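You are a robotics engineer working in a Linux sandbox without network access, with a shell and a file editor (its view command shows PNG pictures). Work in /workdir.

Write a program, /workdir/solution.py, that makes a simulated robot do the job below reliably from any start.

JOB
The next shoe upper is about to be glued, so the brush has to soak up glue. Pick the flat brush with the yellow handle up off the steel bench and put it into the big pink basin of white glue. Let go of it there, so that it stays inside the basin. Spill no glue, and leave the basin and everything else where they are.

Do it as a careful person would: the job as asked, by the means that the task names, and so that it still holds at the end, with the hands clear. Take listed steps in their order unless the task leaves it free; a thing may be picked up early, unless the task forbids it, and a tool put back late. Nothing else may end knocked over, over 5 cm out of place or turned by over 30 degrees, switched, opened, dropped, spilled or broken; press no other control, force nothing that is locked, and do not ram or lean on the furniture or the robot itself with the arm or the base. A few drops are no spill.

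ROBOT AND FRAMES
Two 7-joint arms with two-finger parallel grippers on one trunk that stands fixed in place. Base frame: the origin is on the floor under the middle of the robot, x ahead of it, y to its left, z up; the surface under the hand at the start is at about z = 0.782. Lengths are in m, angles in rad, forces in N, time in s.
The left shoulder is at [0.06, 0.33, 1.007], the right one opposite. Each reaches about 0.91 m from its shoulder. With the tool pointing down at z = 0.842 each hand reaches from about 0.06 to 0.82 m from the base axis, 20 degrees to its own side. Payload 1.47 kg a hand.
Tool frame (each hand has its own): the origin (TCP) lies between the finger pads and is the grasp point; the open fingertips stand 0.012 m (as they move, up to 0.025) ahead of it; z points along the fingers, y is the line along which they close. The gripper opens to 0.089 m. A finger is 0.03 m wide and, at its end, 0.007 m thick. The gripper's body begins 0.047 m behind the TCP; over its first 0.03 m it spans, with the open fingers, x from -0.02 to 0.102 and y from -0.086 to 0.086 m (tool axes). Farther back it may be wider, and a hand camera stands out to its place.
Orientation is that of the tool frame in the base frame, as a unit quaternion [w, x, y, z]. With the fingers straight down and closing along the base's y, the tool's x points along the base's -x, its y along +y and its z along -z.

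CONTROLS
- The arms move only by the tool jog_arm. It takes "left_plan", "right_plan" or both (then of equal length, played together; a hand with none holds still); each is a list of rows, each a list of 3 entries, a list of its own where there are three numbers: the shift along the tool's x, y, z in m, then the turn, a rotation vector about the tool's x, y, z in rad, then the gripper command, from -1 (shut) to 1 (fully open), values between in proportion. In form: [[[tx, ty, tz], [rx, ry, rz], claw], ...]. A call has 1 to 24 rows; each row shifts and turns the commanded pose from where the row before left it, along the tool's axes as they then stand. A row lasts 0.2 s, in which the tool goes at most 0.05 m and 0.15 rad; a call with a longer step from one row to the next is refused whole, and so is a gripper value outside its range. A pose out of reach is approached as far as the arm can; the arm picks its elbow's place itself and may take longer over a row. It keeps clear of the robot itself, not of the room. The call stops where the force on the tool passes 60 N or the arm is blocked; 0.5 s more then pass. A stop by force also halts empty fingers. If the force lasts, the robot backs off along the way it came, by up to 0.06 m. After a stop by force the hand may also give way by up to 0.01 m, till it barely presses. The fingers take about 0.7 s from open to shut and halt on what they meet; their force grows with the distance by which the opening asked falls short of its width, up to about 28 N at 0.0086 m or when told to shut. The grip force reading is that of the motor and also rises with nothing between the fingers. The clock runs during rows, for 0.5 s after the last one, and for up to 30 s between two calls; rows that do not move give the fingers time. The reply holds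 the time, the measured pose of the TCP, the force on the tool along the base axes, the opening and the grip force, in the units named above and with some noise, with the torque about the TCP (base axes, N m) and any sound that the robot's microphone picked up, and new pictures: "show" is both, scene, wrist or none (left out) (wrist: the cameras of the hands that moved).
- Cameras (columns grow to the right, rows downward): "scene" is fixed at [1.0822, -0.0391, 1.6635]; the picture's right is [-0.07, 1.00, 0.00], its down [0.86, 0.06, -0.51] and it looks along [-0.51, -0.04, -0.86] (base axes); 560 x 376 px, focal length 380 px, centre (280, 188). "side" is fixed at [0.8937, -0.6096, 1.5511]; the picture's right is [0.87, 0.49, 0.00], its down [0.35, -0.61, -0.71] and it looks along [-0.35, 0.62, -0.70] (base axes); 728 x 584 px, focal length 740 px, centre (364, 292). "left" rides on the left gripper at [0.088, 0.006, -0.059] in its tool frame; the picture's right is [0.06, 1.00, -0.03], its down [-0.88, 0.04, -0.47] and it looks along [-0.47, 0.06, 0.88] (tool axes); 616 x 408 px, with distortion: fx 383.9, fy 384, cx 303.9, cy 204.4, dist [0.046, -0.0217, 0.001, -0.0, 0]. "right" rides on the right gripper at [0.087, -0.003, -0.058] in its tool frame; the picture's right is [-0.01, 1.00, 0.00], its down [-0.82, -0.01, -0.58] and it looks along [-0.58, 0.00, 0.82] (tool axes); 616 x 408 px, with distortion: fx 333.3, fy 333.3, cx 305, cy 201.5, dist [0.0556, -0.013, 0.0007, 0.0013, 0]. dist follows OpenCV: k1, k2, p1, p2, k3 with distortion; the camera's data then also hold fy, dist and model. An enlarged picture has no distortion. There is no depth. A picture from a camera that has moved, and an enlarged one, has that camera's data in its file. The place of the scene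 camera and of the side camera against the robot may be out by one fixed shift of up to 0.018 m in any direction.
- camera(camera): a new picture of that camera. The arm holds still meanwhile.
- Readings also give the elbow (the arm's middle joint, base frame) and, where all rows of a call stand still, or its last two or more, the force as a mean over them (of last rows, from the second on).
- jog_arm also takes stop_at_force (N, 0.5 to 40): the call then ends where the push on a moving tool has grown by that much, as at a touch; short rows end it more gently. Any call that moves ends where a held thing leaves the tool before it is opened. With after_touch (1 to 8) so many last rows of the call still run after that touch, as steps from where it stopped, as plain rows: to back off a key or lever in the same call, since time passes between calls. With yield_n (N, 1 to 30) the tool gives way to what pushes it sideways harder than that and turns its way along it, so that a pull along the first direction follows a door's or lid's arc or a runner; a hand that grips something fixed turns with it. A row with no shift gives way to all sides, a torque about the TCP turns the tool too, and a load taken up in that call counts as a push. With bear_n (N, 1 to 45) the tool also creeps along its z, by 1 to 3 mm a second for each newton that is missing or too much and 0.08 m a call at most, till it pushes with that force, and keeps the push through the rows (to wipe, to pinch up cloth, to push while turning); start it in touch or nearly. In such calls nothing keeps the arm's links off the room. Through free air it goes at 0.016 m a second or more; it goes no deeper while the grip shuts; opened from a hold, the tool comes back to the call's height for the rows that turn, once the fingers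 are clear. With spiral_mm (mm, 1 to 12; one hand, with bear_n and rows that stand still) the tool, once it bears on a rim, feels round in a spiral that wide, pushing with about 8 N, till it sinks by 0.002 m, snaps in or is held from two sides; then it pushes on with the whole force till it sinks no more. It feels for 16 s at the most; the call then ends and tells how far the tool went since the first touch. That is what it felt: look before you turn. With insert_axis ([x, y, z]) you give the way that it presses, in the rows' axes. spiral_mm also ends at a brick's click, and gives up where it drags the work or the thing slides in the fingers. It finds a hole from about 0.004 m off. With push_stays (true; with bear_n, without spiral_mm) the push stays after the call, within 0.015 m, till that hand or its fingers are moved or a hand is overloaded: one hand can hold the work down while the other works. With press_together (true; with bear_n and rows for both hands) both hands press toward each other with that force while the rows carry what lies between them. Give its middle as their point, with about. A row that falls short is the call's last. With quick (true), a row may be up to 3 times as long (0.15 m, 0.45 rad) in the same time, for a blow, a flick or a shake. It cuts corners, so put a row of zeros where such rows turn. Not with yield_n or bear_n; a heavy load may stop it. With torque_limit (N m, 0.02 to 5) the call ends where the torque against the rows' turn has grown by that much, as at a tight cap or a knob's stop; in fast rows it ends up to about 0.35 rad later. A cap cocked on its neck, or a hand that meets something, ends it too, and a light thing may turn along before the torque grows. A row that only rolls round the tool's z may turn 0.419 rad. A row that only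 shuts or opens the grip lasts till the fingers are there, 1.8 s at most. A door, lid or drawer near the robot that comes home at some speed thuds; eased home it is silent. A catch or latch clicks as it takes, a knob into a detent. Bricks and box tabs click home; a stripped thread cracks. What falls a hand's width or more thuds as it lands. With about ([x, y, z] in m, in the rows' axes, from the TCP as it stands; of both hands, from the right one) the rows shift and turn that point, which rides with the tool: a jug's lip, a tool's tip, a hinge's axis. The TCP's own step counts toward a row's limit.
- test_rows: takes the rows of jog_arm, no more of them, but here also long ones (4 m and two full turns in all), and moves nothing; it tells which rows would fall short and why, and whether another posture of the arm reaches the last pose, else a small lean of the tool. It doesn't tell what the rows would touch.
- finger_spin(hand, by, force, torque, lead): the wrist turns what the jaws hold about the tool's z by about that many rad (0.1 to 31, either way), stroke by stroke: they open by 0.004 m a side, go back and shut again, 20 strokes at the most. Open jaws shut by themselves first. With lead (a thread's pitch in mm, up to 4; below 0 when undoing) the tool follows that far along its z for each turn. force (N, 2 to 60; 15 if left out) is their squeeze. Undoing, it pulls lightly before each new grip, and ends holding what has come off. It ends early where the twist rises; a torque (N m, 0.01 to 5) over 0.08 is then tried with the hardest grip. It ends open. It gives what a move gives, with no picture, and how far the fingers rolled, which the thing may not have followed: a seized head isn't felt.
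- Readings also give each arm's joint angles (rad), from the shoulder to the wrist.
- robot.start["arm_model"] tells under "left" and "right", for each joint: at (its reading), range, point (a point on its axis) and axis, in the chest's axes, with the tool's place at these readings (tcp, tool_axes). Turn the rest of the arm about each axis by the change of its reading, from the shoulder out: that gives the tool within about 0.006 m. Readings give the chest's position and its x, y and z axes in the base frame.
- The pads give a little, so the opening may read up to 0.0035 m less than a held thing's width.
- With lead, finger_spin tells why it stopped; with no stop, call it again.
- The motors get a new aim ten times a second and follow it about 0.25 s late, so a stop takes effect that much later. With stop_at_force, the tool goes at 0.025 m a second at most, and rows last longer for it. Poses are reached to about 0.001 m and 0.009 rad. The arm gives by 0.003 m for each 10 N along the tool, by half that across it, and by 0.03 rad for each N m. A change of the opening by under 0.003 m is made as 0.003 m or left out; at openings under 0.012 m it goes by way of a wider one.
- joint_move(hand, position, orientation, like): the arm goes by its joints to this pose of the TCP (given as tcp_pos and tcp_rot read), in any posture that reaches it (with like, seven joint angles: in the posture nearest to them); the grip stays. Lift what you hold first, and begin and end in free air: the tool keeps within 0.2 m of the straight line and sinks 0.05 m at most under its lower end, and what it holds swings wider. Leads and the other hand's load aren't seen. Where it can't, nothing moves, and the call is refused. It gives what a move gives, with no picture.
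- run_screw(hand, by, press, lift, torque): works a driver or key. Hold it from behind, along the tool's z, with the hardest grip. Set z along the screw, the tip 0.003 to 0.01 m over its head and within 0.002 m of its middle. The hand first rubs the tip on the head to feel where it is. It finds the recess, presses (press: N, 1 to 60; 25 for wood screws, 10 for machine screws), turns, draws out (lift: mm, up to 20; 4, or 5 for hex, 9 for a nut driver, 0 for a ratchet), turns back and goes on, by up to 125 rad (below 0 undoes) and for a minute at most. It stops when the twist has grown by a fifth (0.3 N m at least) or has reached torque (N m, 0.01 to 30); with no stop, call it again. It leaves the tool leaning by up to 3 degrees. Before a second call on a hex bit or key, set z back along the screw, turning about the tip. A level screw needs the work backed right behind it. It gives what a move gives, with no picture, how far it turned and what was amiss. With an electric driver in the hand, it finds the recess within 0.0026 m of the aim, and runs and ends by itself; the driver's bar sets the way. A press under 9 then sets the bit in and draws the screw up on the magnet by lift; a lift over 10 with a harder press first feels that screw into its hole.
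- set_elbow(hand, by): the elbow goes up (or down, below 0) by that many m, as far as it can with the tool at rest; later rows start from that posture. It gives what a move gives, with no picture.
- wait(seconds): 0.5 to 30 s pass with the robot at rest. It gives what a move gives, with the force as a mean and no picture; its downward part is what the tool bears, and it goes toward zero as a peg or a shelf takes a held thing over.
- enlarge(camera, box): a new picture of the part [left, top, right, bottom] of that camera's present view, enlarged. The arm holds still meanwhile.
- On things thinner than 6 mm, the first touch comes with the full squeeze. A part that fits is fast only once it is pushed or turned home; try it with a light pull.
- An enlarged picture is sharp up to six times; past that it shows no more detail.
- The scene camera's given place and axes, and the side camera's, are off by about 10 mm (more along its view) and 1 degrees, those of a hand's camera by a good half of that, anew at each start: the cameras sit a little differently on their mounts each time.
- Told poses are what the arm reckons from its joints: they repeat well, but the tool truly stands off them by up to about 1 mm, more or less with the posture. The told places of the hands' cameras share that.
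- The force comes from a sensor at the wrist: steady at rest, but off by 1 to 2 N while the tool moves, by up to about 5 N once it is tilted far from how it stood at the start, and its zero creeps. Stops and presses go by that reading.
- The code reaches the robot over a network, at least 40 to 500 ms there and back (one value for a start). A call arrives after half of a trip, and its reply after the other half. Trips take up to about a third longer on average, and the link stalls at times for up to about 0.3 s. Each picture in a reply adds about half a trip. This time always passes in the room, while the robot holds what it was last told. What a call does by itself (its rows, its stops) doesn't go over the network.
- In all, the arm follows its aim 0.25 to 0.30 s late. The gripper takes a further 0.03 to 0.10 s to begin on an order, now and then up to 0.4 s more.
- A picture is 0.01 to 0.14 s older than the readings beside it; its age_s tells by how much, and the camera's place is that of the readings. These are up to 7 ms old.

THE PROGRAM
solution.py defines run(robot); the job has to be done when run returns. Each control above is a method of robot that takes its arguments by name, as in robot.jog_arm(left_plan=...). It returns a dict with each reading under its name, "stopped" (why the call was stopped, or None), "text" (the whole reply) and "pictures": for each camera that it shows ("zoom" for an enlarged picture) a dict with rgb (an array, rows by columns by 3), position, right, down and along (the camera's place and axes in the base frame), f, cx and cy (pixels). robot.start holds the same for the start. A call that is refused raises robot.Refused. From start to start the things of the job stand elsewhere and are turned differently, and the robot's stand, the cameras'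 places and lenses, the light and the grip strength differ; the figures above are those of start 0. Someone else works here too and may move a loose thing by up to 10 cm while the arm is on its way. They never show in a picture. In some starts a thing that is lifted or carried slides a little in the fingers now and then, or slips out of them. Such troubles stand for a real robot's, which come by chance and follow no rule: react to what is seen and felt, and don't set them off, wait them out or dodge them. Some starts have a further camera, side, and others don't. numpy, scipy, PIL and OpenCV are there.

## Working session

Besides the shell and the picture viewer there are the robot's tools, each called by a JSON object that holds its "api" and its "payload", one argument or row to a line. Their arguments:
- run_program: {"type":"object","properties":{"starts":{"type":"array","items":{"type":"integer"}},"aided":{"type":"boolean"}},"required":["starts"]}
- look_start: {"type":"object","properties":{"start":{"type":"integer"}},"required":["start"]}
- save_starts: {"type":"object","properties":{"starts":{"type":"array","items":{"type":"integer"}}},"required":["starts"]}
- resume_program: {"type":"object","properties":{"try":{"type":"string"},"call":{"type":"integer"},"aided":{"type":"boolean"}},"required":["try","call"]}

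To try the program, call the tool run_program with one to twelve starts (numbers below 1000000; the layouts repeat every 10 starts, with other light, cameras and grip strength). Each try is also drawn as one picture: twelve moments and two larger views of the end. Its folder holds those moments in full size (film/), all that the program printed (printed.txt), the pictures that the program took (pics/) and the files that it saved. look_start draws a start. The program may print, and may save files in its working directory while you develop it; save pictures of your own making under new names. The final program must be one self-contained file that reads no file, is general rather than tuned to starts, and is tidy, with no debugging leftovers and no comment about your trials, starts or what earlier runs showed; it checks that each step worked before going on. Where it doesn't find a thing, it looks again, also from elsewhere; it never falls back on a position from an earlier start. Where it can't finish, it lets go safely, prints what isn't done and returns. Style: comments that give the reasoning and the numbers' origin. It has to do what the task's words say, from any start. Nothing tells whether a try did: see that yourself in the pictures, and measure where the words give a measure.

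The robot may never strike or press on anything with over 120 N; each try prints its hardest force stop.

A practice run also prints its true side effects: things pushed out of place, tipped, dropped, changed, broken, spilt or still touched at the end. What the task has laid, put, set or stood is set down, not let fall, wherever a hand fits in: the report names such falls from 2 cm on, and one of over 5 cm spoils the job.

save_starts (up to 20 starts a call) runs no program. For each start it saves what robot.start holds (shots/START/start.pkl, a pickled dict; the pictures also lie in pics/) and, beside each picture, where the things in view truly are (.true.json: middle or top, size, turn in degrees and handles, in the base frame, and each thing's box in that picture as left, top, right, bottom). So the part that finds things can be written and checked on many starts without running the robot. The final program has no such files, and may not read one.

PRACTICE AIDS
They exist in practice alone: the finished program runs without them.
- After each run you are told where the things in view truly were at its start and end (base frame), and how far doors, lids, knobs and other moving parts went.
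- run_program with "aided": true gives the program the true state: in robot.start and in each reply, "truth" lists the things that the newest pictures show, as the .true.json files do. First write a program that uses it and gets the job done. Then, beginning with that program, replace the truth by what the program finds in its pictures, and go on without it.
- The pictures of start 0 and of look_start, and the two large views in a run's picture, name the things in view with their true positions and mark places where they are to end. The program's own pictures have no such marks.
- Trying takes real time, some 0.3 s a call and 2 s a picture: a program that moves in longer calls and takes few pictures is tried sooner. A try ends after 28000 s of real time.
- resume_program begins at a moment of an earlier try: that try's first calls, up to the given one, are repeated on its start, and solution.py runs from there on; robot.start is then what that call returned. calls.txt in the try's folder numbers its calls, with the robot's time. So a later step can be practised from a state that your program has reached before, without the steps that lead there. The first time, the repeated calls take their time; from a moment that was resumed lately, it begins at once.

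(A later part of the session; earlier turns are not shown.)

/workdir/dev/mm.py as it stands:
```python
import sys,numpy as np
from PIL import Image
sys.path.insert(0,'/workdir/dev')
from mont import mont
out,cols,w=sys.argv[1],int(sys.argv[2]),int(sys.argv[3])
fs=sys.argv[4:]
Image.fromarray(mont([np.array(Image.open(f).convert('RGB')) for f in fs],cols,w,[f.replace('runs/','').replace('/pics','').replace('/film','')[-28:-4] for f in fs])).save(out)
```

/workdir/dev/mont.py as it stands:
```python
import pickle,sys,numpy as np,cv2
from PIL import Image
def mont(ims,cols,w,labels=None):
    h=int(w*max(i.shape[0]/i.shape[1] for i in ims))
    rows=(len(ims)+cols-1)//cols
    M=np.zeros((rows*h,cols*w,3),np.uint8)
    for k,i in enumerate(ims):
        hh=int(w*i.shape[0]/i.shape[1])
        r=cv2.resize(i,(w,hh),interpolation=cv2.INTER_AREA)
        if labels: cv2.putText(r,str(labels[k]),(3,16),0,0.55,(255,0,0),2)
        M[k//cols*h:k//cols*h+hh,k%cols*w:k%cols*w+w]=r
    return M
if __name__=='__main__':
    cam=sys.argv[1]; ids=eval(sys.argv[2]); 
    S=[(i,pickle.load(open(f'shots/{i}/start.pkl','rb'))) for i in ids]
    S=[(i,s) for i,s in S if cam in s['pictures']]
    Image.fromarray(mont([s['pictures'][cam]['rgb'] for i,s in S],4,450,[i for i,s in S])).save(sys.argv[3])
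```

```bash
cd /workdir && for s in 100 101 102 103 104 105 106 107 108 109; do echo "== $s"; grep -E "^(Setback|GRIP|AGAIN|Done|Not)" runs/010_start$s/printed.txt | cut -c1-210; done
```

```text
== 100
GRIP Grip(use='turn', at=0.045, lean=0.0, facing=0.0, sidestep=0.0) Brush(end=array([ 0.5651, -0.2346,  0.788 ]), yaw=np.float64(2.4265115575244316)) [ 0.8241 -0.0345  0.782 ] 0.048593917246949093
AGAIN 0.9573100947834875 -0.009978245474902395 0.0003706288510733377 -0.0006561923604078146
AGAIN 0.9437357808255674 2.5155469775841782e-06 0.00018054151290144315 0.0018840742543746458
GRIP Grip(use='dip', at=0.038, lean=np.float64(0.8726646259971648), facing=0.0, sidestep=0.0) Brush(end=array([ 0.4976, -0.154 ,  0.7873]), yaw=np.float64(0.33740723232073266)) [ 0.8246 -0.034   0.7813] 0.04864
AGAIN 0.9697592266206835 0.0063829448900603915 0.0005507669851020465 -0.0014637354856286144
AGAIN 0.9624856162031898 0.0026125371172577043 8.468748950616341e-05 -0.00035709938057681967
Done: the brush lies in the basin's glue.
== 101
GRIP Grip(use='dip', at=0.038, lean=np.float64(0.8726646259971648), facing=0.0, sidestep=0.0) Brush(end=array([ 0.4563, -0.0398,  0.788 ]), yaw=np.float64(0.3981936919269802)) [ 0.8826 -0.0718  0.782 ] 0.048591
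AGAIN 0.9773947929606459 0.004789595657708322 0.0016442978645995815 0.0005151353189423169
AGAIN 0.9710354703440693 0.0011051453142954173 -9.509573900446812e-05 0.0006276824568636208
Done: the brush lies in the basin's glue.
== 102
GRIP Grip(use='turn', at=0.045, lean=0.0, facing=0.0, sidestep=0.0) Brush(end=array([ 0.6331, -0.1944,  0.788 ]), yaw=np.float64(-1.3668827158569252)) [ 0.8612 -0.138   0.782 ] 0.048624042007402606
AGAIN 0.0 0.0 0.0 0.0
Setback: the brush is no longer where it lay
GRIP Grip(use='shift', at=0.132, lean=0.0, facing=0.0, sidestep=0.0) Brush(end=array([ 0.7125, -0.2019,  0.788 ]), yaw=np.float64(-1.351855750519047)) [ 0.8611 -0.1378  0.782 ] 0.04856869183416695
AGAIN 0.9853723467931625 -0.022060769443012922 -0.004336588125402941 0.009955516692950361
AGAIN 0.0 0.0 0.0 0.0
Setback: the brush is no longer where it lay
GRIP Grip(use='shift', at=0.132, lean=0.0, facing=0.0, sidestep=0.0) Brush(end=array([ 0.7125, -0.2018,  0.789 ]), yaw=np.float64(-1.352562675107657)) [ 0.8611 -0.1381  0.783 ] 0.048626137333853445
AGAIN 0.985561759268325 -0.020599776247676015 -0.004045726273006357 0.011299430977768754
AGAIN 0.0 0.0 0.0 0.0
Setback: the brush is no longer where it lay
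GRIP Grip(use='shift', at=0.132, lean=np.float64(0.4363323129985824), facing=3.141592653589793, sidestep=0.0) Brush(end=array([ 0.7118, -0.2015,  0.7892]), yaw=np.float64(-1.351678890817833)) [ 0.8612 -0.1381  
AGAIN 0.9846128275346171 -0.0059179537902081004 0.009979882925452894 0.0041240670561348836
AGAIN 0.9826109999846505 0.0010250838367081413 -0.0009056899780338315 0.004245498364096267
Setback: the brush slipped out of the fingers
GRIP Grip(use='turn', at=0.045, lean=0.0, facing=0.0, sidestep=0.0) Brush(end=array([ 0.6424, -0.2193,  0.7899]), yaw=np.float64(-1.4285799283968448)) [ 0.8606 -0.1379  0.7839] 0.04873381778963626
AGAIN 0.975934457679324 -0.016547470208109587 -0.0037423769317259247 -0.0035881395510601877
AGAIN 0.9566898874464175 0.0018537007310075735 -3.381143590820053e-05 0.0066914800878454805
GRIP Grip(use='dip', at=0.038, lean=np.float64(0.8726646259971648), facing=0.0, sidestep=0.0) Brush(end=array([ 0.5324, -0.2268,  0.789 ]), yaw=np.float64(0.26007480953779405)) [ 0.861  -0.1378  0.783 ] 0.04873
AGAIN 0.9746480965681704 0.001978955783556544 0.0010511896701625883 -0.005981478535055373
AGAIN 0.9682103420235537 0.0010867563457703114 7.881501072690333e-05 0.004545359986106057
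Setback: the brush slipped out of the fingers
Done: the brush lies in the basin's glue.
== 103
GRIP Grip(use='turn', at=0.045, lean=0.0, facing=0.0, sidestep=0.0) Brush(end=array([ 0.6166, -0.2695,  0.788 ]), yaw=np.float64(2.4004613979237632)) [ 0.8367 -0.1224  0.782 ] 0.048905514968265056
AGAIN 0.9684020175104339 -0.01172382696412646 0.004344852624730068 -0.005223555891799236
AGAIN 0.9419304518206334 -0.008805690453705765 -0.0002480875564293331 0.0004949614214879716
GRIP Grip(use='dip', at=0.038, lean=np.float64(0.8726646259971648), facing=0.0, sidestep=0.0) Brush(end=array([ 0.5011, -0.2011,  0.7806]), yaw=np.float64(0.2183196988905478)) [ 0.8373 -0.1213  0.7746] 0.048906
AGAIN 0.9755293989942486 0.0006166284884677708 -0.003771211314972712 0.0009906889615916015
AGAIN 0.9690916724136814 0.0008207019231992549 -0.00020554592276043258 -0.0021978407580300896
Done: the brush lies in the basin's glue.
== 104
GRIP Grip(use='turn', at=0.045, lean=0.0, facing=0.0, sidestep=0.0) Brush(end=array([ 0.5303, -0.3689,  0.788 ]), yaw=np.float64(0.49910500576294003)) [ 0.8117 -0.1022  0.782 ] 0.048782961705714764
AGAIN 0.9729051262275782 -0.00789027882862868 0.0039711674738472326 0.004791918495331338
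AGAIN 0.9774697224685904 0.0011890145574578442 -0.0002803645427862161 -1.3802155542474992e-05
GRIP Grip(use='dip', at=0.038, lean=np.float64(0.8726646259971648), facing=0.0, sidestep=0.0) Brush(end=array([ 0.4882, -0.1947,  0.7887]), yaw=np.float64(0.2837906330290214)) [ 0.8118 -0.1022  0.7827] 0.048765
AGAIN 0.9714287259451415 -0.0016232335932442929 -0.00058818118000724 -0.0021346131605946006
AGAIN 0.9634919866666422 -0.0001433498396422666 0.0002565832859445149 -0.0022947501223731237
Done: the brush lies in the basin's glue.
== 105
GRIP Grip(use='turn', at=0.045, lean=0.0, facing=0.0, sidestep=0.0) Brush(end=array([ 0.6219, -0.1721,  0.788 ]), yaw=np.float64(2.944814565630004)) [ 0.8453 -0.0902  0.782 ] 0.04873223523131341
AGAIN 0.9627142755607113 -0.001964129329747197 -0.004587808194151154 0.005243963677998842
AGAIN 0.9442838309452146 0.005304178127948116 0.0006956318406583218 0.0014137159111049513
Setback: the brush slipped out of the fingers
GRIP Grip(use='turn', at=0.045, lean=0.0, facing=0.0, sidestep=0.0) Brush(end=array([ 0.6017, -0.1793,  0.7955]), yaw=np.float64(2.918414004128227)) [ 0.8442 -0.0893  0.7895] 0.04864572379863034
AGAIN 0.9641375655848561 0.0027083487406886347 -0.0036528879521913124 0.006002394321232174
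AGAIN 0.9367378443641909 -0.000426284706147767 7.499198765188176e-05 0.0004958050219325827
GRIP Grip(use='dip', at=0.038, lean=np.float64(0.8726646259971648), facing=0.0, sidestep=0.0) Brush(end=array([ 0.5184, -0.1939,  0.7952]), yaw=np.float64(0.32041447121456024)) [ 0.8444 -0.0893  0.7892] 0.04872
AGAIN 0.9762958168459726 0.0010072991360080242 0.0009949415918861515 0.000546430718405766
AGAIN 0.9641229383999187 0.0007451295769835501 -0.00014817653048140777 0.002948037496317113
Done: the brush lies in the basin's glue.
== 106
GRIP Grip(use='turn', at=0.045, lean=0.0, facing=0.0, sidestep=0.0) Brush(end=array([ 0.6451, -0.2844,  0.788 ]), yaw=np.float64(1.7659367782026631)) [ 0.8555 -0.058   0.782 ] 0.04845221223051201
AGAIN 0.0 0.0 0.0 0.0
Setback: the brush is no longer where it lay
GRIP Grip(use='turn', at=0.045, lean=0.0, facing=0.0, sidestep=0.0) Brush(end=array([ 0.5944, -0.2217,  0.788 ]), yaw=np.float64(1.7572704045698053)) [ 0.8555 -0.0584  0.782 ] 0.04840604706282058
AGAIN 0.9811538318356419 0.005295828119179792 -0.0011573481740349205 0.002700986310104625
AGAIN 0.9714271893826074 -0.004370593352793244 6.777582330179477e-05 -0.0010377122601141764
Setback: the brush slipped out of the fingers
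GRIP Grip(use='turn', at=0.02, lean=0.0, facing=0.0, sidestep=0.0) Brush(end=array([ 0.5741, -0.2027,  0.7811]), yaw=np.float64(1.588692553860386)) [ 0.8576 -0.0564  0.7751] 0.04834083897843225
AGAIN 0.9806319513749151 -0.001752387917461905 -0.0002442011680967877 0.0032126960850797914
AGAIN 0.9755946986081615 0.0005999056831785207 0.00025155243785825534 -0.0006374395485444495
GRIP Grip(use='dip', at=0.038, lean=np.float64(0.8726646259971648), facing=0.0, sidestep=0.0) Brush(end=array([ 0.5581, -0.1605,  0.7811]), yaw=np.float64(0.3262742110171102)) [ 0.8572 -0.0571  0.7751] 0.048284
AGAIN 0.9771149571999335 0.0031006210535301343 0.0018472339868897817 0.000668960213195291
AGAIN 0.96751312201334 0.001628761604354619 -5.4373744372714715e-05 0.000696030029018857
Done: the brush lies in the basin's glue.
== 107
GRIP Grip(use='turn', at=0.045, lean=0.0, facing=0.0, sidestep=0.0) Brush(end=array([ 0.6601, -0.1318,  0.788 ]), yaw=np.float64(1.8408420746152308)) [0.874  0.0059 0.782 ] 0.04844282414664432
AGAIN 0.9792361233132133 -0.0012375517413540265 0.003709341202526257 0.002621801996499862
AGAIN 0.9735711858526276 0.0008433756892725772 8.38513138329525e-06 0.00013725222248517355
GRIP Grip(use='turn', at=0.045, lean=0.0, facing=0.0, sidestep=0.0) Brush(end=array([ 0.5595, -0.1235,  0.7894]), yaw=np.float64(0.3701258136539467)) [0.8731 0.0056 0.7834] 0.048540619035242726
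AGAIN 0.9772277452615606 -0.0042842538717618546 0.001734568027887764 0.00885102385642611
AGAIN 0.9780083998735195 -0.00019932703642054964 9.400061900231115e-05 0.0007008108191173257
GRIP Grip(use='dip', at=0.038, lean=np.float64(0.8726646259971648), facing=0.0, sidestep=0.0) Brush(end=array([ 0.5576, -0.1253,  0.7896]), yaw=np.float64(0.38381277558435256)) [0.873  0.0051 0.7836] 0.04849827
AGAIN 0.9720377802881144 -0.00030174302679474724 0.0018896376033772611 0.0014307970914133605
AGAIN 0.962382956031039 0.0018758233779160988 0.0001473905632910114 -0.0011717247035778477
Done: the brush lies in the basin's glue.
== 108
GRIP Grip(use='turn', at=0.045, lean=0.0, facing=0.0, sidestep=0.0) Brush(end=array([0.5372, 0.1075, 0.788 ]), yaw=np.float64(-1.3871280887445874)) [0.8997 0.0056 0.782 ] 0.048305738833386846
AGAIN 0.9796004111747693 0.003972612346351033 -0.0035612346933396504 -0.0013429550188224226
AGAIN 0.9684426996894734 -0.0005673206165317434 -0.00015663901968708844 -0.0003085458026781396
GRIP Grip(use='dip', at=0.038, lean=np.float64(0.8726646259971648), facing=0.0, sidestep=0.0) Brush(end=array([ 0.5787, -0.1206,  0.7848]), yaw=np.float64(0.36820121211871504)) [0.9005 0.0061 0.7788] 0.04846125
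AGAIN 0.9767109117830142 0.0018900044768518295 0.0005811976081557565 -4.84780835758869e-05
AGAIN 0.961439884592386 0.0016813810991174805 0.00025655968737866615 0.000915182942993642
Done: the brush lies in the basin's glue.
== 109
GRIP Grip(use='turn', at=0.045, lean=0.0, facing=0.0, sidestep=0.0) Brush(end=array([0.5606, 0.1282, 0.788 ]), yaw=np.float64(-1.1223957740726327)) [ 0.8279 -0.012   0.782 ] 0.04853670527070693
AGAIN 0.9430611298435209 -0.0047922328686662 -0.0004242169640844795 0.005741042200418711
AGAIN 0.914798025537961 0.004142172384135914 -7.039068880945673e-05 -0.0004626805943672707
GRIP Grip(use='dip', at=0.038, lean=np.float64(0.8726646259971648), facing=0.0, sidestep=0.0) Brush(end=array([ 0.5144, -0.14  ,  0.7949]), yaw=np.float64(0.3653259413142451)) [ 0.8267 -0.0127  0.7889] 0.048670
AGAIN 0.9755229378647359 0.0005418298334720933 0.0019497265280057157 -0.00178824204871475
AGAIN 0.9654344200463265 0.0011983727835268385 0.000223032446810808 -0.0008021320211928362
Done: the brush lies in the basin's glue.
```

View /workdir/runs/010_start102/film.png

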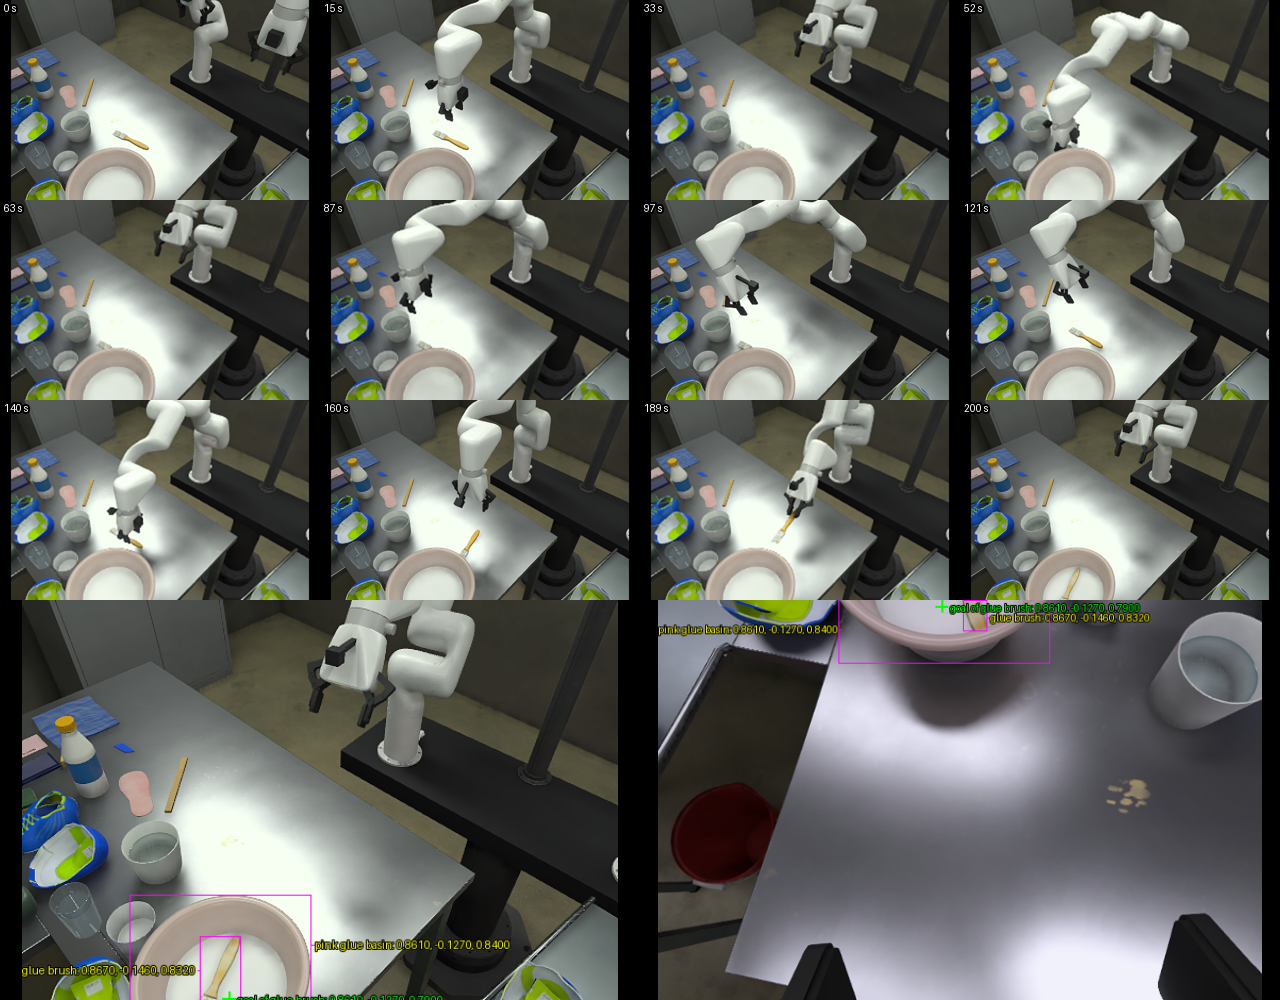

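```bash
cd /workdir && for s in 102 105 106; do echo "== $s"; grep -B9 -A3 "Setback: the brush slipped" runs/010_start$s/printed.txt | cut -c1-230; done
```

```text
== 102
  69 jog_arm 107.0 [0.7485, -0.3202, 0.8425] [-0.5, 0.3, -0.3] 0.0559 [-0.201, 1.18, 0.234, 0.607, 0.201, 1.504, -1.915] 
  70 jog_arm 111.7 [0.7491, -0.3201, 0.809] [-0.7, 0.0, 0.8] 0.0559 [-0.199, 1.21, 0.23, 0.648, 0.194, 1.442, -1.932] stopped in row 21 (right hand): the force on the tool changed by as much as was asked; the commanded pose now  s
  71 jog_arm 112.6 [0.7483, -0.3197, 0.8129] [-0.3, 0.4, -0.5] 0.0559 [-0.201, 1.199, 0.232, 0.654, 0.195, 1.445, -1.929] 
AGAIN 0.9826109999846505 0.0010250838367081413 -0.0009056899780338315 0.004245498364096267
  73 jog_arm 114.4 [0.7479, -0.3199, 0.8133] [-0.2, 0.3, -0.2] 0.0291 [-0.206, 1.183, 0.236, 0.684, 0.199, 1.428, -1.936] 
      truth [('glue brus', [0.735, -0.275, 0.789], -74.0, 0), ('pink glue', [0.861, -0.127, 0.84], -93.0, 0)]
TOOK Brush(end=array([ 0.7192, -0.1949,  0.7899]), yaw=np.float64(-1.3433093253976018)) 0.7839482628872972 [ 0.8611 -0.1382  0.7839]
  74 jog_arm 117.0 [0.6225, -0.3506, 0.8259] [-0.3, 0.2, -0.1] 0.0 [-0.4, 0.618, 0.269, 1.642, 0.283, 1.091, -2.117] stopped in row 9 (right hand): the held thing left the tool; the commanded pose is now the measured one stopped i
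      truth [('glue brus', [0.656, -0.296, 0.789], -82.0, 0), ('pink glue', [0.861, -0.127, 0.84], -93.0, 0)]
Setback: the brush slipped out of the fingers
  75 jog_arm 118.8 [0.6217, -0.3512, 0.9929] [-0.3, 0.4, -0.9] 0.0 [-0.421, 0.457, 0.29, 1.405, 0.281, 1.47, -1.998] 
  76 jog_arm 120.6 [0.6222, -0.3509, 0.9938] [-0.1, 0.2, -0.4] 0.0884 [-0.421, 0.457, 0.29, 1.401, 0.281, 1.471, -1.997] 
  79 joint_move 124.4 [0.7485, -0.1545, 1.1727] [1.1, -0.8, -1.2] 0.0884 [0.243, 0.333, 0.01, 1.326, -0.007, 0.782, 0.01] 
--
      truth [('glue brus', [0.628, -0.191, 0.801], 15.0, 1), ('pink glue', [0.861, -0.127, 0.84], -93.0, 0)]
  120 jog_arm 189.0 [0.5681, -0.2087, 0.9514] [1.4, -0.3, -1.4] 0.0229 [0.574, -0.051, -0.314, 2.634, 0.096, -0.318, -0.094] 
      truth [('glue brus', [0.629, -0.192, 0.927], 14.0, 2), ('pink glue', [0.861, -0.127, 0.84], -93.0, 0)]
      truth [('glue brus', [0.629, -0.193, 0.927], 14.0, 2), ('pink glue', [0.861, -0.127, 0.84], -93.0, 0)]
SHIFT [array([0.0004, 0.0004, 0.    ]), array([ 0.    , -0.0001,  0.    ])]
HELD [-0.0355 -0.     -0.0082] [0.6428 0.     0.766 ] (array([-0.0346,  0.0094, -0.0052]), array([ 0.6069, -0.0766,  0.7911])) (array([-0.0327,  0.0068, -0.0078]), array([0.6031, 0.0046, 0.7977]))
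DIP 0.023382887521743227 [ 0.8071 -0.1507  0.8803] 28.41143094292763
  125 jog_arm 192.4 [0.7611, -0.162, 0.9518] [1.2, -0.5, -1.4] 0.0 [0.204, 0.503, -0.007, 1.854, -0.274, -0.101, 0.255] stopped in row 10 (right hand): the held thing left the tool; the commanded pose is now the measured one stopp
      truth [('glue brus', [0.864, -0.131, 0.832], 23.0, 1), ('pink glue', [0.861, -0.127, 0.84], -93.0, 0)]
Setback: the brush slipped out of the fingers
  126 jog_arm 193.4 [0.7615, -0.1619, 0.9937] [1.5, -0.8, -1.4] 0.0 [0.152, 0.431, 0.061, 1.831, -0.262, -0.003, 0.229] 
      truth [('glue brus', [0.867, -0.146, 0.832], 25.0, 0), ('pink glue', [0.861, -0.127, 0.84], -93.0, 0)]
  127 jog_arm 195.3 [0.7614, -0.1621, 0.9939] [1.4, -0.7, -1.2] 0.0889 [0.152, 0.431, 0.061, 1.831, -0.262, -0.005, 0.229] 
== 105
  16 jog_arm 30.6 [0.5811, -0.1595, 0.836] [-0.2, -0.1, 0.0] 0.0559 [0.187, 0.417, 0.143, 1.892, -0.079, 0.836, -2.576] 
  17 jog_arm 34.6 [0.581, -0.1594, 0.8111] [-0.1, -0.1, 0.6] 0.0559 [0.185, 0.463, 0.143, 1.902, -0.089, 0.787, -2.574] stopped in row 16 (right hand): the force on the tool changed by as much as was asked; the commanded pose now 
  18 jog_arm 35.9 [0.5798, -0.1591, 0.8152] [-0.2, -0.3, -0.1] 0.0559 [0.185, 0.452, 0.145, 1.904, -0.089, 0.796, -2.573] 
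AGAIN 0.9442838309452146 0.005304178127948116 0.0006956318406583218 0.0014137159111049513
  20 jog_arm 38.4 [0.5799, -0.1595, 0.8153] [-0.1, 0.0, -0.2] 0.0237 [0.183, 0.452, 0.145, 1.904, -0.089, 0.796, -2.574] 
      truth [('glue brus', [0.531, -0.151, 0.794], 171.0, 0), ('pink glue', [0.841, -0.087, 0.846], -90.0, 0)]
TOOK Brush(end=array([ 0.6194, -0.1672,  0.7955]), yaw=np.float64(2.951472245219108)) 0.7894676700119005 [ 0.8445 -0.0894  0.7895]
  21 jog_arm 40.1 [0.5578, -0.1776, 0.8278] [0.0, -0.1, -0.2] 0.0 [0.171, 0.351, 0.134, 2.018, -0.066, 0.777, -2.47] stopped in row 6 (right hand): the held thing left the tool; the commanded pose is now the measured one stopped i
      truth [('glue brus', [0.512, -0.158, 0.794], 168.0, 0), ('pink glue', [0.841, -0.087, 0.846], -90.0, 0)]
Setback: the brush slipped out of the fingers
  22 jog_arm 42.2 [0.558, -0.1776, 0.9991] [0.1, 0.0, -0.3] 0.0 [0.148, 0.152, 0.161, 1.765, -0.026, 1.225, -2.499] 
  23 jog_arm 44.3 [0.5581, -0.1777, 0.9993] [0.2, 0.1, -0.2] 0.0889 [0.148, 0.154, 0.161, 1.765, -0.028, 1.227, -2.499] 
  26 joint_move 49.5 [0.7778, -0.0649, 1.1718] [-0.4, 0.5, -0.4] 0.0889 [0.384, 0.611, -0.049, 0.906, 0.014, 0.932, 0.021] 
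== 106
  31 jog_arm 51.8 [0.5864, -0.1715, 0.8383] [0.1, 0.0, -0.2] 0.0559 [0.298, 0.415, -0.007, 1.878, 0.003, 0.852, -1.475] 
  32 jog_arm 57.3 [0.5868, -0.172, 0.7967] [-0.2, 0.0, 0.6] 0.0559 [0.293, 0.49, -0.003, 1.901, 0.002, 0.756, -1.466] stopped in row 24 (right hand): the force on the tool changed by as much as was asked; the commanded pose now  s
  33 jog_arm 58.3 [0.5862, -0.1722, 0.8015] [-0.1, 0.1, -0.3] 0.0559 [0.288, 0.475, 0.002, 1.909, 0.007, 0.752, -1.48] 
AGAIN 0.9714271893826074 -0.004370593352793244 6.777582330179477e-05 -0.0010377122601141764
  35 jog_arm 60.6 [0.5864, -0.1722, 0.8016] [0.1, -0.1, -0.2] 0.024 [0.288, 0.475, 0.002, 1.909, 0.007, 0.754, -1.48] 
      truth [('glue brus', [0.578, -0.133, 0.781], 102.0, 0), ('pink glue', [0.856, -0.056, 0.832], -90.0, 0)]
TOOK Brush(end=array([ 0.5954, -0.2205,  0.7811]), yaw=np.float64(1.7589336786197958)) 0.7750676700119005 [ 0.8571 -0.0573  0.7751]
  36 jog_arm 63.0 [0.5727, -0.1544, 0.813] [-0.1, -0.1, -0.2] 0.0 [0.401, 0.435, -0.077, 1.937, 0.04, 0.768, -0.913] stopped in row 9 (right hand): the held thing left the tool; the commanded pose is now the measured one stopped i
      truth [('glue brus', [0.572, -0.113, 0.781], 92.0, 0), ('pink glue', [0.856, -0.056, 0.832], -90.0, 0)]
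Setback: the brush slipped out of the fingers
  37 jog_arm 65.0 [0.5719, -0.1547, 0.9845] [0.0, 0.2, -0.5] 0.0 [0.393, 0.225, -0.068, 1.71, 0.012, 1.203, -0.895] 
  38 jog_arm 67.0 [0.5721, -0.1547, 0.985] [-0.1, 0.1, -0.3] 0.0888 [0.393, 0.225, -0.068, 1.709, 0.012, 1.203, -0.895] 
  41 joint_move 70.0 [0.758, -0.1245, 1.1599] [0.8, -0.5, -0.2] 0.0888 [0.271, 0.307, 0.016, 1.513, 0.054, 0.45, -0.073] 
```

```bash
cd /workdir && sed -n 1,75p runs/010_start102/printed.txt | cut -c1-200; ls runs/010_start102/pics | grep png | tr '\n' ' '
```

```text
  1 jog_arm 1.2 [0.2977, -0.2546, 1.2102] [0.1, 0.1, 0.0] 0.0889 [1.161, -0.733, -0.403, 1.854, -0.284, 1.963, -2.398] 
      truth [('glue brus', [0.652, -0.27, 0.789], -78.0, 0), ('pink glue', [0.861, -0.127, 0.84], -93.0, 0)]
  2 joint_move 3.9 [0.2977, -0.2546, 1.2102] [0.1, 0.1, 0.0] 0.0889 [1.161, -0.733, -0.403, 1.854, -0.284, 1.963, -2.398] 
  5 joint_move 8.0 [0.7489, -0.1539, 1.1726] [1.0, -0.5, -1.0] 0.0889 [0.258, 0.333, -0.009, 1.328, 0.003, 0.778, 0.003] 
  7 joint_move 10.7 [0.4525, -0.236, 1.1242] [1.1, -0.6, -1.1] 0.0889 [0.243, -0.763, -0.007, 2.531, -0.005, 0.675, 0.0] 
GRIP Grip(use='turn', at=0.045, lean=0.0, facing=0.0, sidestep=0.0) Brush(end=array([ 0.6331, -0.1944,  0.788 ]), yaw=np.float64(-1.3668827158569252)) [ 0.8612 -0.138   0.782 ] 0.048624042007402606
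  9 joint_move 13.4 [0.6426, -0.2385, 0.9915] [0.1, 0.2, -0.3] 0.0889 [0.176, 0.403, -0.03, 1.44, 0.017, 1.299, 1.511] 
  10 jog_arm 15.1 [0.642, -0.2379, 0.9919] [0.3, 0.0, 0.0] 0.0559 [0.182, 0.394, -0.03, 1.452, 0.01, 1.288, 1.517] 
SHIFT [array([-0.0001, -0.0001,  0.    ]), array([ 0.0002, -0.0001,  0.    ])]
  13 jog_arm 21.1 [0.6425, -0.2386, 0.8745] [0.1, 0.0, -0.1] 0.0559 [0.183, 0.489, -0.033, 1.653, 0.017, 1.002, 1.511] 
  14 jog_arm 23.5 [0.6419, -0.2388, 0.8351] [0.0, -0.1, -0.1] 0.0559 [0.183, 0.539, -0.033, 1.695, 0.021, 0.909, 1.51] 
      truth [('glue brus', [0.732, -0.277, 0.789], -77.0, 0), ('pink glue', [0.861, -0.127, 0.84], -93.0, 0)]
AGAIN 0.0 0.0 0.0 0.0
Setback: the brush is no longer where it lay
  16 jog_arm 25.9 [0.5877, -0.2633, 0.9924] [-0.2, 0.2, -0.4] 0.0559 [0.173, 0.197, -0.052, 1.723, 0.01, 1.229, 1.485] 
  17 jog_arm 27.6 [0.588, -0.2633, 0.9927] [-0.1, 0.0, -0.1] 0.0889 [0.173, 0.199, -0.052, 1.721, 0.01, 1.229, 1.485] 
  20 joint_move 30.8 [0.7483, -0.1543, 1.172] [1.3, -0.7, -1.1] 0.0889 [0.211, 0.333, 0.049, 1.33, -0.023, 0.782, 0.01] 
  22 joint_move 33.2 [0.4522, -0.2352, 1.1237] [1.2, -0.6, -0.9] 0.0889 [0.232, -0.763, 0.005, 2.532, 0.0, 0.672, 0.003] 
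GRIP Grip(use='shift', at=0.132, lean=0.0, facing=0.0, sidestep=0.0) Brush(end=array([ 0.7125, -0.2019,  0.788 ]), yaw=np.float64(-1.351855750519047)) [ 0.8611 -0.1378  0.782 ] 0.04856869183416695
  24 joint_move 35.8 [0.6911, -0.3312, 0.9924] [0.1, 0.1, -0.4] 0.0889 [0.002, 0.578, -0.003, 1.173, 0.002, 1.391, 1.354] 
  25 jog_arm 37.5 [0.6916, -0.3305, 0.992] [-0.1, 0.0, -0.2] 0.0559 [0.003, 0.579, -0.005, 1.169, 0.002, 1.391, 1.354] 
SHIFT [array([0.0001, 0.0003, 0.    ]), array([0.    , 0.0001, 0.    ])]
  28 jog_arm 43.5 [0.7279, -0.33, 0.8784] [-0.1, 0.3, -0.1] 0.0559 [0.007, 0.787, -0.01, 1.152, 0.005, 1.203, 1.344] 
  29 jog_arm 46.1 [0.7415, -0.3297, 0.8372] [-0.1, 0.1, -0.1] 0.0559 [0.009, 0.888, -0.012, 1.096, 0.009, 1.157, 1.344] 
AGAIN 0.9853723467931625 -0.022060769443012922 -0.004336588125402941 0.009955516692950361
  31 jog_arm 47.3 [0.7328, -0.3097, 0.8367] [0.1, 0.2, -0.1] 0.0559 [0.037, 0.85, -0.01, 1.164, 0.007, 1.127, 1.368] 
  32 jog_arm 51.8 [0.7334, -0.3093, 0.8046] [-0.5, -0.1, 0.7] 0.0559 [0.038, 0.892, -0.012, 1.185, 0.01, 1.065, 1.367] stopped in row 19 (right hand): the force on the tool changed by as much as was a
  33 jog_arm 52.7 [0.732, -0.3107, 0.8088] [-0.1, 0.0, -0.3] 0.0559 [0.035, 0.874, -0.01, 1.206, 0.014, 1.058, 1.361] 
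AGAIN 0.0 0.0 0.0 0.0
Setback: the brush is no longer where it lay
  35 jog_arm 55.5 [0.6968, -0.3585, 0.994] [-0.1, 0.1, 0.2] 0.0559 [-0.024, 0.606, -0.037, 1.126, 0.026, 1.407, 1.283] 
  36 jog_arm 57.1 [0.6969, -0.3584, 0.9939] [0.0, 0.1, -0.2] 0.0889 [-0.024, 0.606, -0.035, 1.124, 0.026, 1.407, 1.283] 
  39 joint_move 60.0 [0.7482, -0.1543, 1.172] [1.2, -0.7, -0.9] 0.0889 [0.232, 0.332, 0.021, 1.333, -0.009, 0.778, 0.0] 
  41 joint_move 62.6 [0.4521, -0.2358, 1.125] [1.1, -0.4, -1.1] 0.0889 [0.234, -0.763, 0.002, 2.527, -0.002, 0.679, 0.002] 
GRIP Grip(use='shift', at=0.132, lean=0.0, facing=0.0, sidestep=0.0) Brush(end=array([ 0.7125, -0.2018,  0.789 ]), yaw=np.float64(-1.352562675107657)) [ 0.8611 -0.1381  0.783 ] 0.048626137333853445
  43 joint_move 65.2 [0.6911, -0.3308, 0.9933] [-0.1, 0.1, -0.2] 0.0889 [0.0, 0.581, -0.005, 1.164, 0.007, 1.398, 1.349] 
  44 jog_arm 66.9 [0.691, -0.3309, 0.9931] [-0.1, 0.2, 0.0] 0.0559 [0.0, 0.579, -0.005, 1.168, 0.007, 1.395, 1.347] 
SHIFT [array([ 0.0001, -0.    ,  0.    ]), array([-0.0001, -0.0004,  0.    ])]
  47 jog_arm 73.0 [0.7277, -0.3301, 0.8804] [0.0, 0.2, 0.0] 0.0559 [0.01, 0.778, -0.014, 1.162, 0.007, 1.196, 1.349] 
  48 jog_arm 75.6 [0.7419, -0.3298, 0.8378] [-0.1, 0.0, 0.0] 0.0559 [0.01, 0.887, -0.016, 1.101, 0.01, 1.15, 1.349] 
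AGAIN 0.985561759268325 -0.020599776247676015 -0.004045726273006357 0.011299430977768754
  50 jog_arm 76.6 [0.733, -0.3121, 0.8378] [0.0, -0.2, -0.1] 0.0559 [0.037, 0.852, -0.014, 1.161, 0.007, 1.133, 1.367] 
  51 jog_arm 81.5 [0.7339, -0.3114, 0.8048] [0.0, 0.1, 0.7] 0.0559 [0.037, 0.892, -0.014, 1.185, 0.012, 1.063, 1.363] stopped in row 21 (right hand): the force on the tool changed by as much as was as
  52 jog_arm 82.3 [0.732, -0.3113, 0.8086] [0.0, -0.2, -0.1] 0.0559 [0.038, 0.88, -0.016, 1.196, 0.012, 1.066, 1.363] 
AGAIN 0.0 0.0 0.0 0.0
Setback: the brush is no longer where it lay
  54 jog_arm 85.1 [0.6963, -0.3604, 0.9935] [0.0, 0.2, -0.3] 0.0559 [-0.021, 0.611, -0.042, 1.115, 0.024, 1.415, 1.281] 
  55 jog_arm 86.8 [0.6972, -0.3605, 0.994] [-0.1, 0.0, -0.1] 0.0889 [-0.021, 0.611, -0.042, 1.114, 0.024, 1.414, 1.281] 
  58 joint_move 89.8 [0.748, -0.1535, 1.1731] [1.0, -0.7, -1.0] 0.0889 [0.232, 0.333, 0.026, 1.325, -0.017, 0.785, 0.014] 
  60 joint_move 92.2 [0.4526, -0.2356, 1.1249] [0.9, -0.7, -0.9] 0.0889 [0.237, -0.763, -0.002, 2.527, -0.003, 0.675, 0.002] 
GRIP Grip(use='shift', at=0.132, lean=np.float64(0.4363323129985824), facing=3.141592653589793, sidestep=0.0) Brush(end=array([ 0.7118, -0.2015,  0.7892]), yaw=np.float64(-1.351678890817833)) [ 0.8612
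  62 joint_move 95.5 [0.6903, -0.3288, 0.9931] [-0.1, 0.4, -0.4] 0.0889 [-0.283, 0.75, 0.246, 0.942, 0.251, 1.6, -1.894] 
  63 jog_arm 97.2 [0.6902, -0.3289, 0.993] [-0.3, 0.4, -0.3] 0.0559 [-0.283, 0.75, 0.244, 0.942, 0.251, 1.6, -1.892] 
SHIFT [array([ 0., -0.,  0.]), array([-0.0001, -0.0005,  0.    ])]
  66 jog_arm 103.2 [0.7272, -0.3283, 0.8842] [-0.1, 0.3, -0.1] 0.0559 [-0.248, 0.976, 0.236, 0.862, 0.222, 1.463, -1.932] 
  67 jog_arm 105.8 [0.7407, -0.3279, 0.8426] [-0.4, 0.3, -0.2] 0.0559 [-0.227, 1.105, 0.234, 0.745, 0.208, 1.45, -1.939] 
AGAIN 0.9846128275346171 -0.0059179537902081004 0.009979882925452894 0.0041240670561348836
  69 jog_arm 107.0 [0.7485, -0.3202, 0.8425] [-0.5, 0.3, -0.3] 0.0559 [-0.201, 1.18, 0.234, 0.607, 0.201, 1.504, -1.915] 
  70 jog_arm 111.7 [0.7491, -0.3201, 0.809] [-0.7, 0.0, 0.8] 0.0559 [-0.199, 1.21, 0.23, 0.648, 0.194, 1.442, -1.932] stopped in row 21 (right hand): the force on the tool changed by as much as was as
  71 jog_arm 112.6 [0.7483, -0.3197, 0.8129] [-0.3, 0.4, -0.5] 0.0559 [-0.201, 1.199, 0.232, 0.654, 0.195, 1.445, -1.929] 
AGAIN 0.9826109999846505 0.0010250838367081413 -0.0009056899780338315 0.004245498364096267
  73 jog_arm 114.4 [0.7479, -0.3199, 0.8133] [-0.2, 0.3, -0.2] 0.0291 [-0.206, 1.183, 0.236, 0.684, 0.199, 1.428, -1.936] 
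      truth [('glue brus', [0.735, -0.275, 0.789], -74.0, 0), ('pink glue', [0.861, -0.127, 0.84], -93.0, 0)]
TOOK Brush(end=array([ 0.7192, -0.1949,  0.7899]), yaw=np.float64(-1.3433093253976018)) 0.7839482628872972 [ 0.8611 -0.1382  0.7839]
  74 jog_arm 117.0 [0.6225, -0.3506, 0.8259] [-0.3, 0.2, -0.1] 0.0 [-0.4, 0.618, 0.269, 1.642, 0.283, 1.091, -2.117] stopped in row 9 (right hand): the held thing left the tool; the commanded pose is 
      truth [('glue brus', [0.656, -0.296, 0.789], -82.0, 0), ('pink glue', [0.861, -0.127, 0.84], -93.0, 0)]
Setback: the brush slipped out of the fingers
  75 jog_arm 118.8 [0.6217, -0.3512, 0.9929] [-0.3, 0.4, -0.9] 0.0 [-0.421, 0.457, 0.29, 1.405, 0.281, 1.47, -1.998] 
  76 jog_arm 120.6 [0.6222, -0.3509, 0.9938] [-0.1, 0.2, -0.4] 0.0884 [-0.421, 0.457, 0.29, 1.401, 0.281, 1.471, -1.997] 
  79 joint_move 124.4 [0.7485, -0.1545, 1.1727] [1.1, -0.8, -1.2] 0.0884 [0.243, 0.333, 0.01, 1.326, -0.007, 0.782, 0.01] 
  81 joint_move 126.8 [0.4519, -0.2355, 1.1268] [1.3, -0.6, -0.9] 0.0884 [0.227, -0.766, 0.009, 2.527, 0.01, 0.679, -0.01] 
GRIP Grip(use='turn', at=0.045, lean=0.0, facing=0.0, sidestep=0.0) Brush(end=array([ 0.6424, -0.2193,  0.7899]), yaw=np.float64(-1.4285799283968448)) [ 0.8606 -0.1379  0.7839] 0.04873381778963626
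  83 joint_move 129.7 [0.6493, -0.2641, 0.9949] [-0.2, -0.2, -0.1] 0.0884 [0.143, 0.414, -0.04, 1.417, 0.016, 1.311, 1.532] 
  84 jog_arm 131.3 [0.6487, -0.2642, 0.9938] [0.0, 0.0, -0.2] 0.0556 [0.143, 0.414, -0.04, 1.419, 0.014, 1.311, 1.532] 
SHIFT [array([0.0003, 0.0004, 0.    ]), array([ 0.    , -0.0001,  0.    ])]
000_left.png 000_right.png 000_scene.png 000_side.png 003_scene.png 004_side.png 006_right.png 009_right.png 012_scene.png 013_side.png 017_right.png 021_scene.png 022_side.png 024_right.png 027_right.png 030_scene.png 031_side.png 035_right.png 040_right.png 044_scene.png 045_side.png 047_right.png 050_right.png 053_scene.png 054_side.png 058_right.png 063_right.png 067_scene.png 068_side.png 070_right.png 073_right.png 076_scene.png 077_side.png 081_right.png 086_right.png 092_scene.png 093_side.png 095_right.png 097_right.png 101_scene.png 102_side.png 106_right.png 110_right.png 119_scene.png 120_side.png 122_right.png 124_right.png 128_scene.png 129_side.png 132_right.png 137_right.png 139_right.png 143_scene.png 144_side.png 145_right.png 150_scene.png 151_side.png 153_right.png 155_right.png 
```

```bash
cd /workdir && P=runs/010_start102/pics; python3 dev/mm.py /tmp/m.png 3 520 $P/027_right.png $P/035_right.png $P/040_right.png $P/081_right.png $P/086_right.png $P/139_right.png $P/145_right.png $P/153_right.png $P/144_side.png; cat runs/004_start1/printed.txt | tail -5; ls runs/004_start1
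```

```text
    {'name': 'glue brush', 'centre': [0.884, -0.088, 0.824], 'size': [0.177, 0.028, 0.012], 'yaw': 24.0, 'tilt': 0, 'foot_top_z': [0.818, 0.83]}
out 60.7 None [0.7964, -0.0972, 0.9476] [0.1, -0.9, -0.1] None [0.08, 0.03, 0.11] 0.0361 0.0 [0.161, 1.185, 0.902, 0.49, 2.077, -0.787, -2.813] []
   aim [ 0.7981 -0.0967  1.0204]
    {'name': 'glue brush', 'centre': [0.884, -0.088, 0.824], 'size': [0.177, 0.028, 0.012], 'yaw': 24.0, 'tilt': 0, 'foot_top_z': [0.818, 0.83]}
    {'name': 'glue brush', 'centre': [0.884, -0.088, 0.824], 'size': [0.177, 0.028, 0.012], 'yaw': 24.0, 'tilt': 0, 'foot_top_z': [0.818, 0.83]}
calls.txt
film
film.png
pics
printed.txt
solution.py
```

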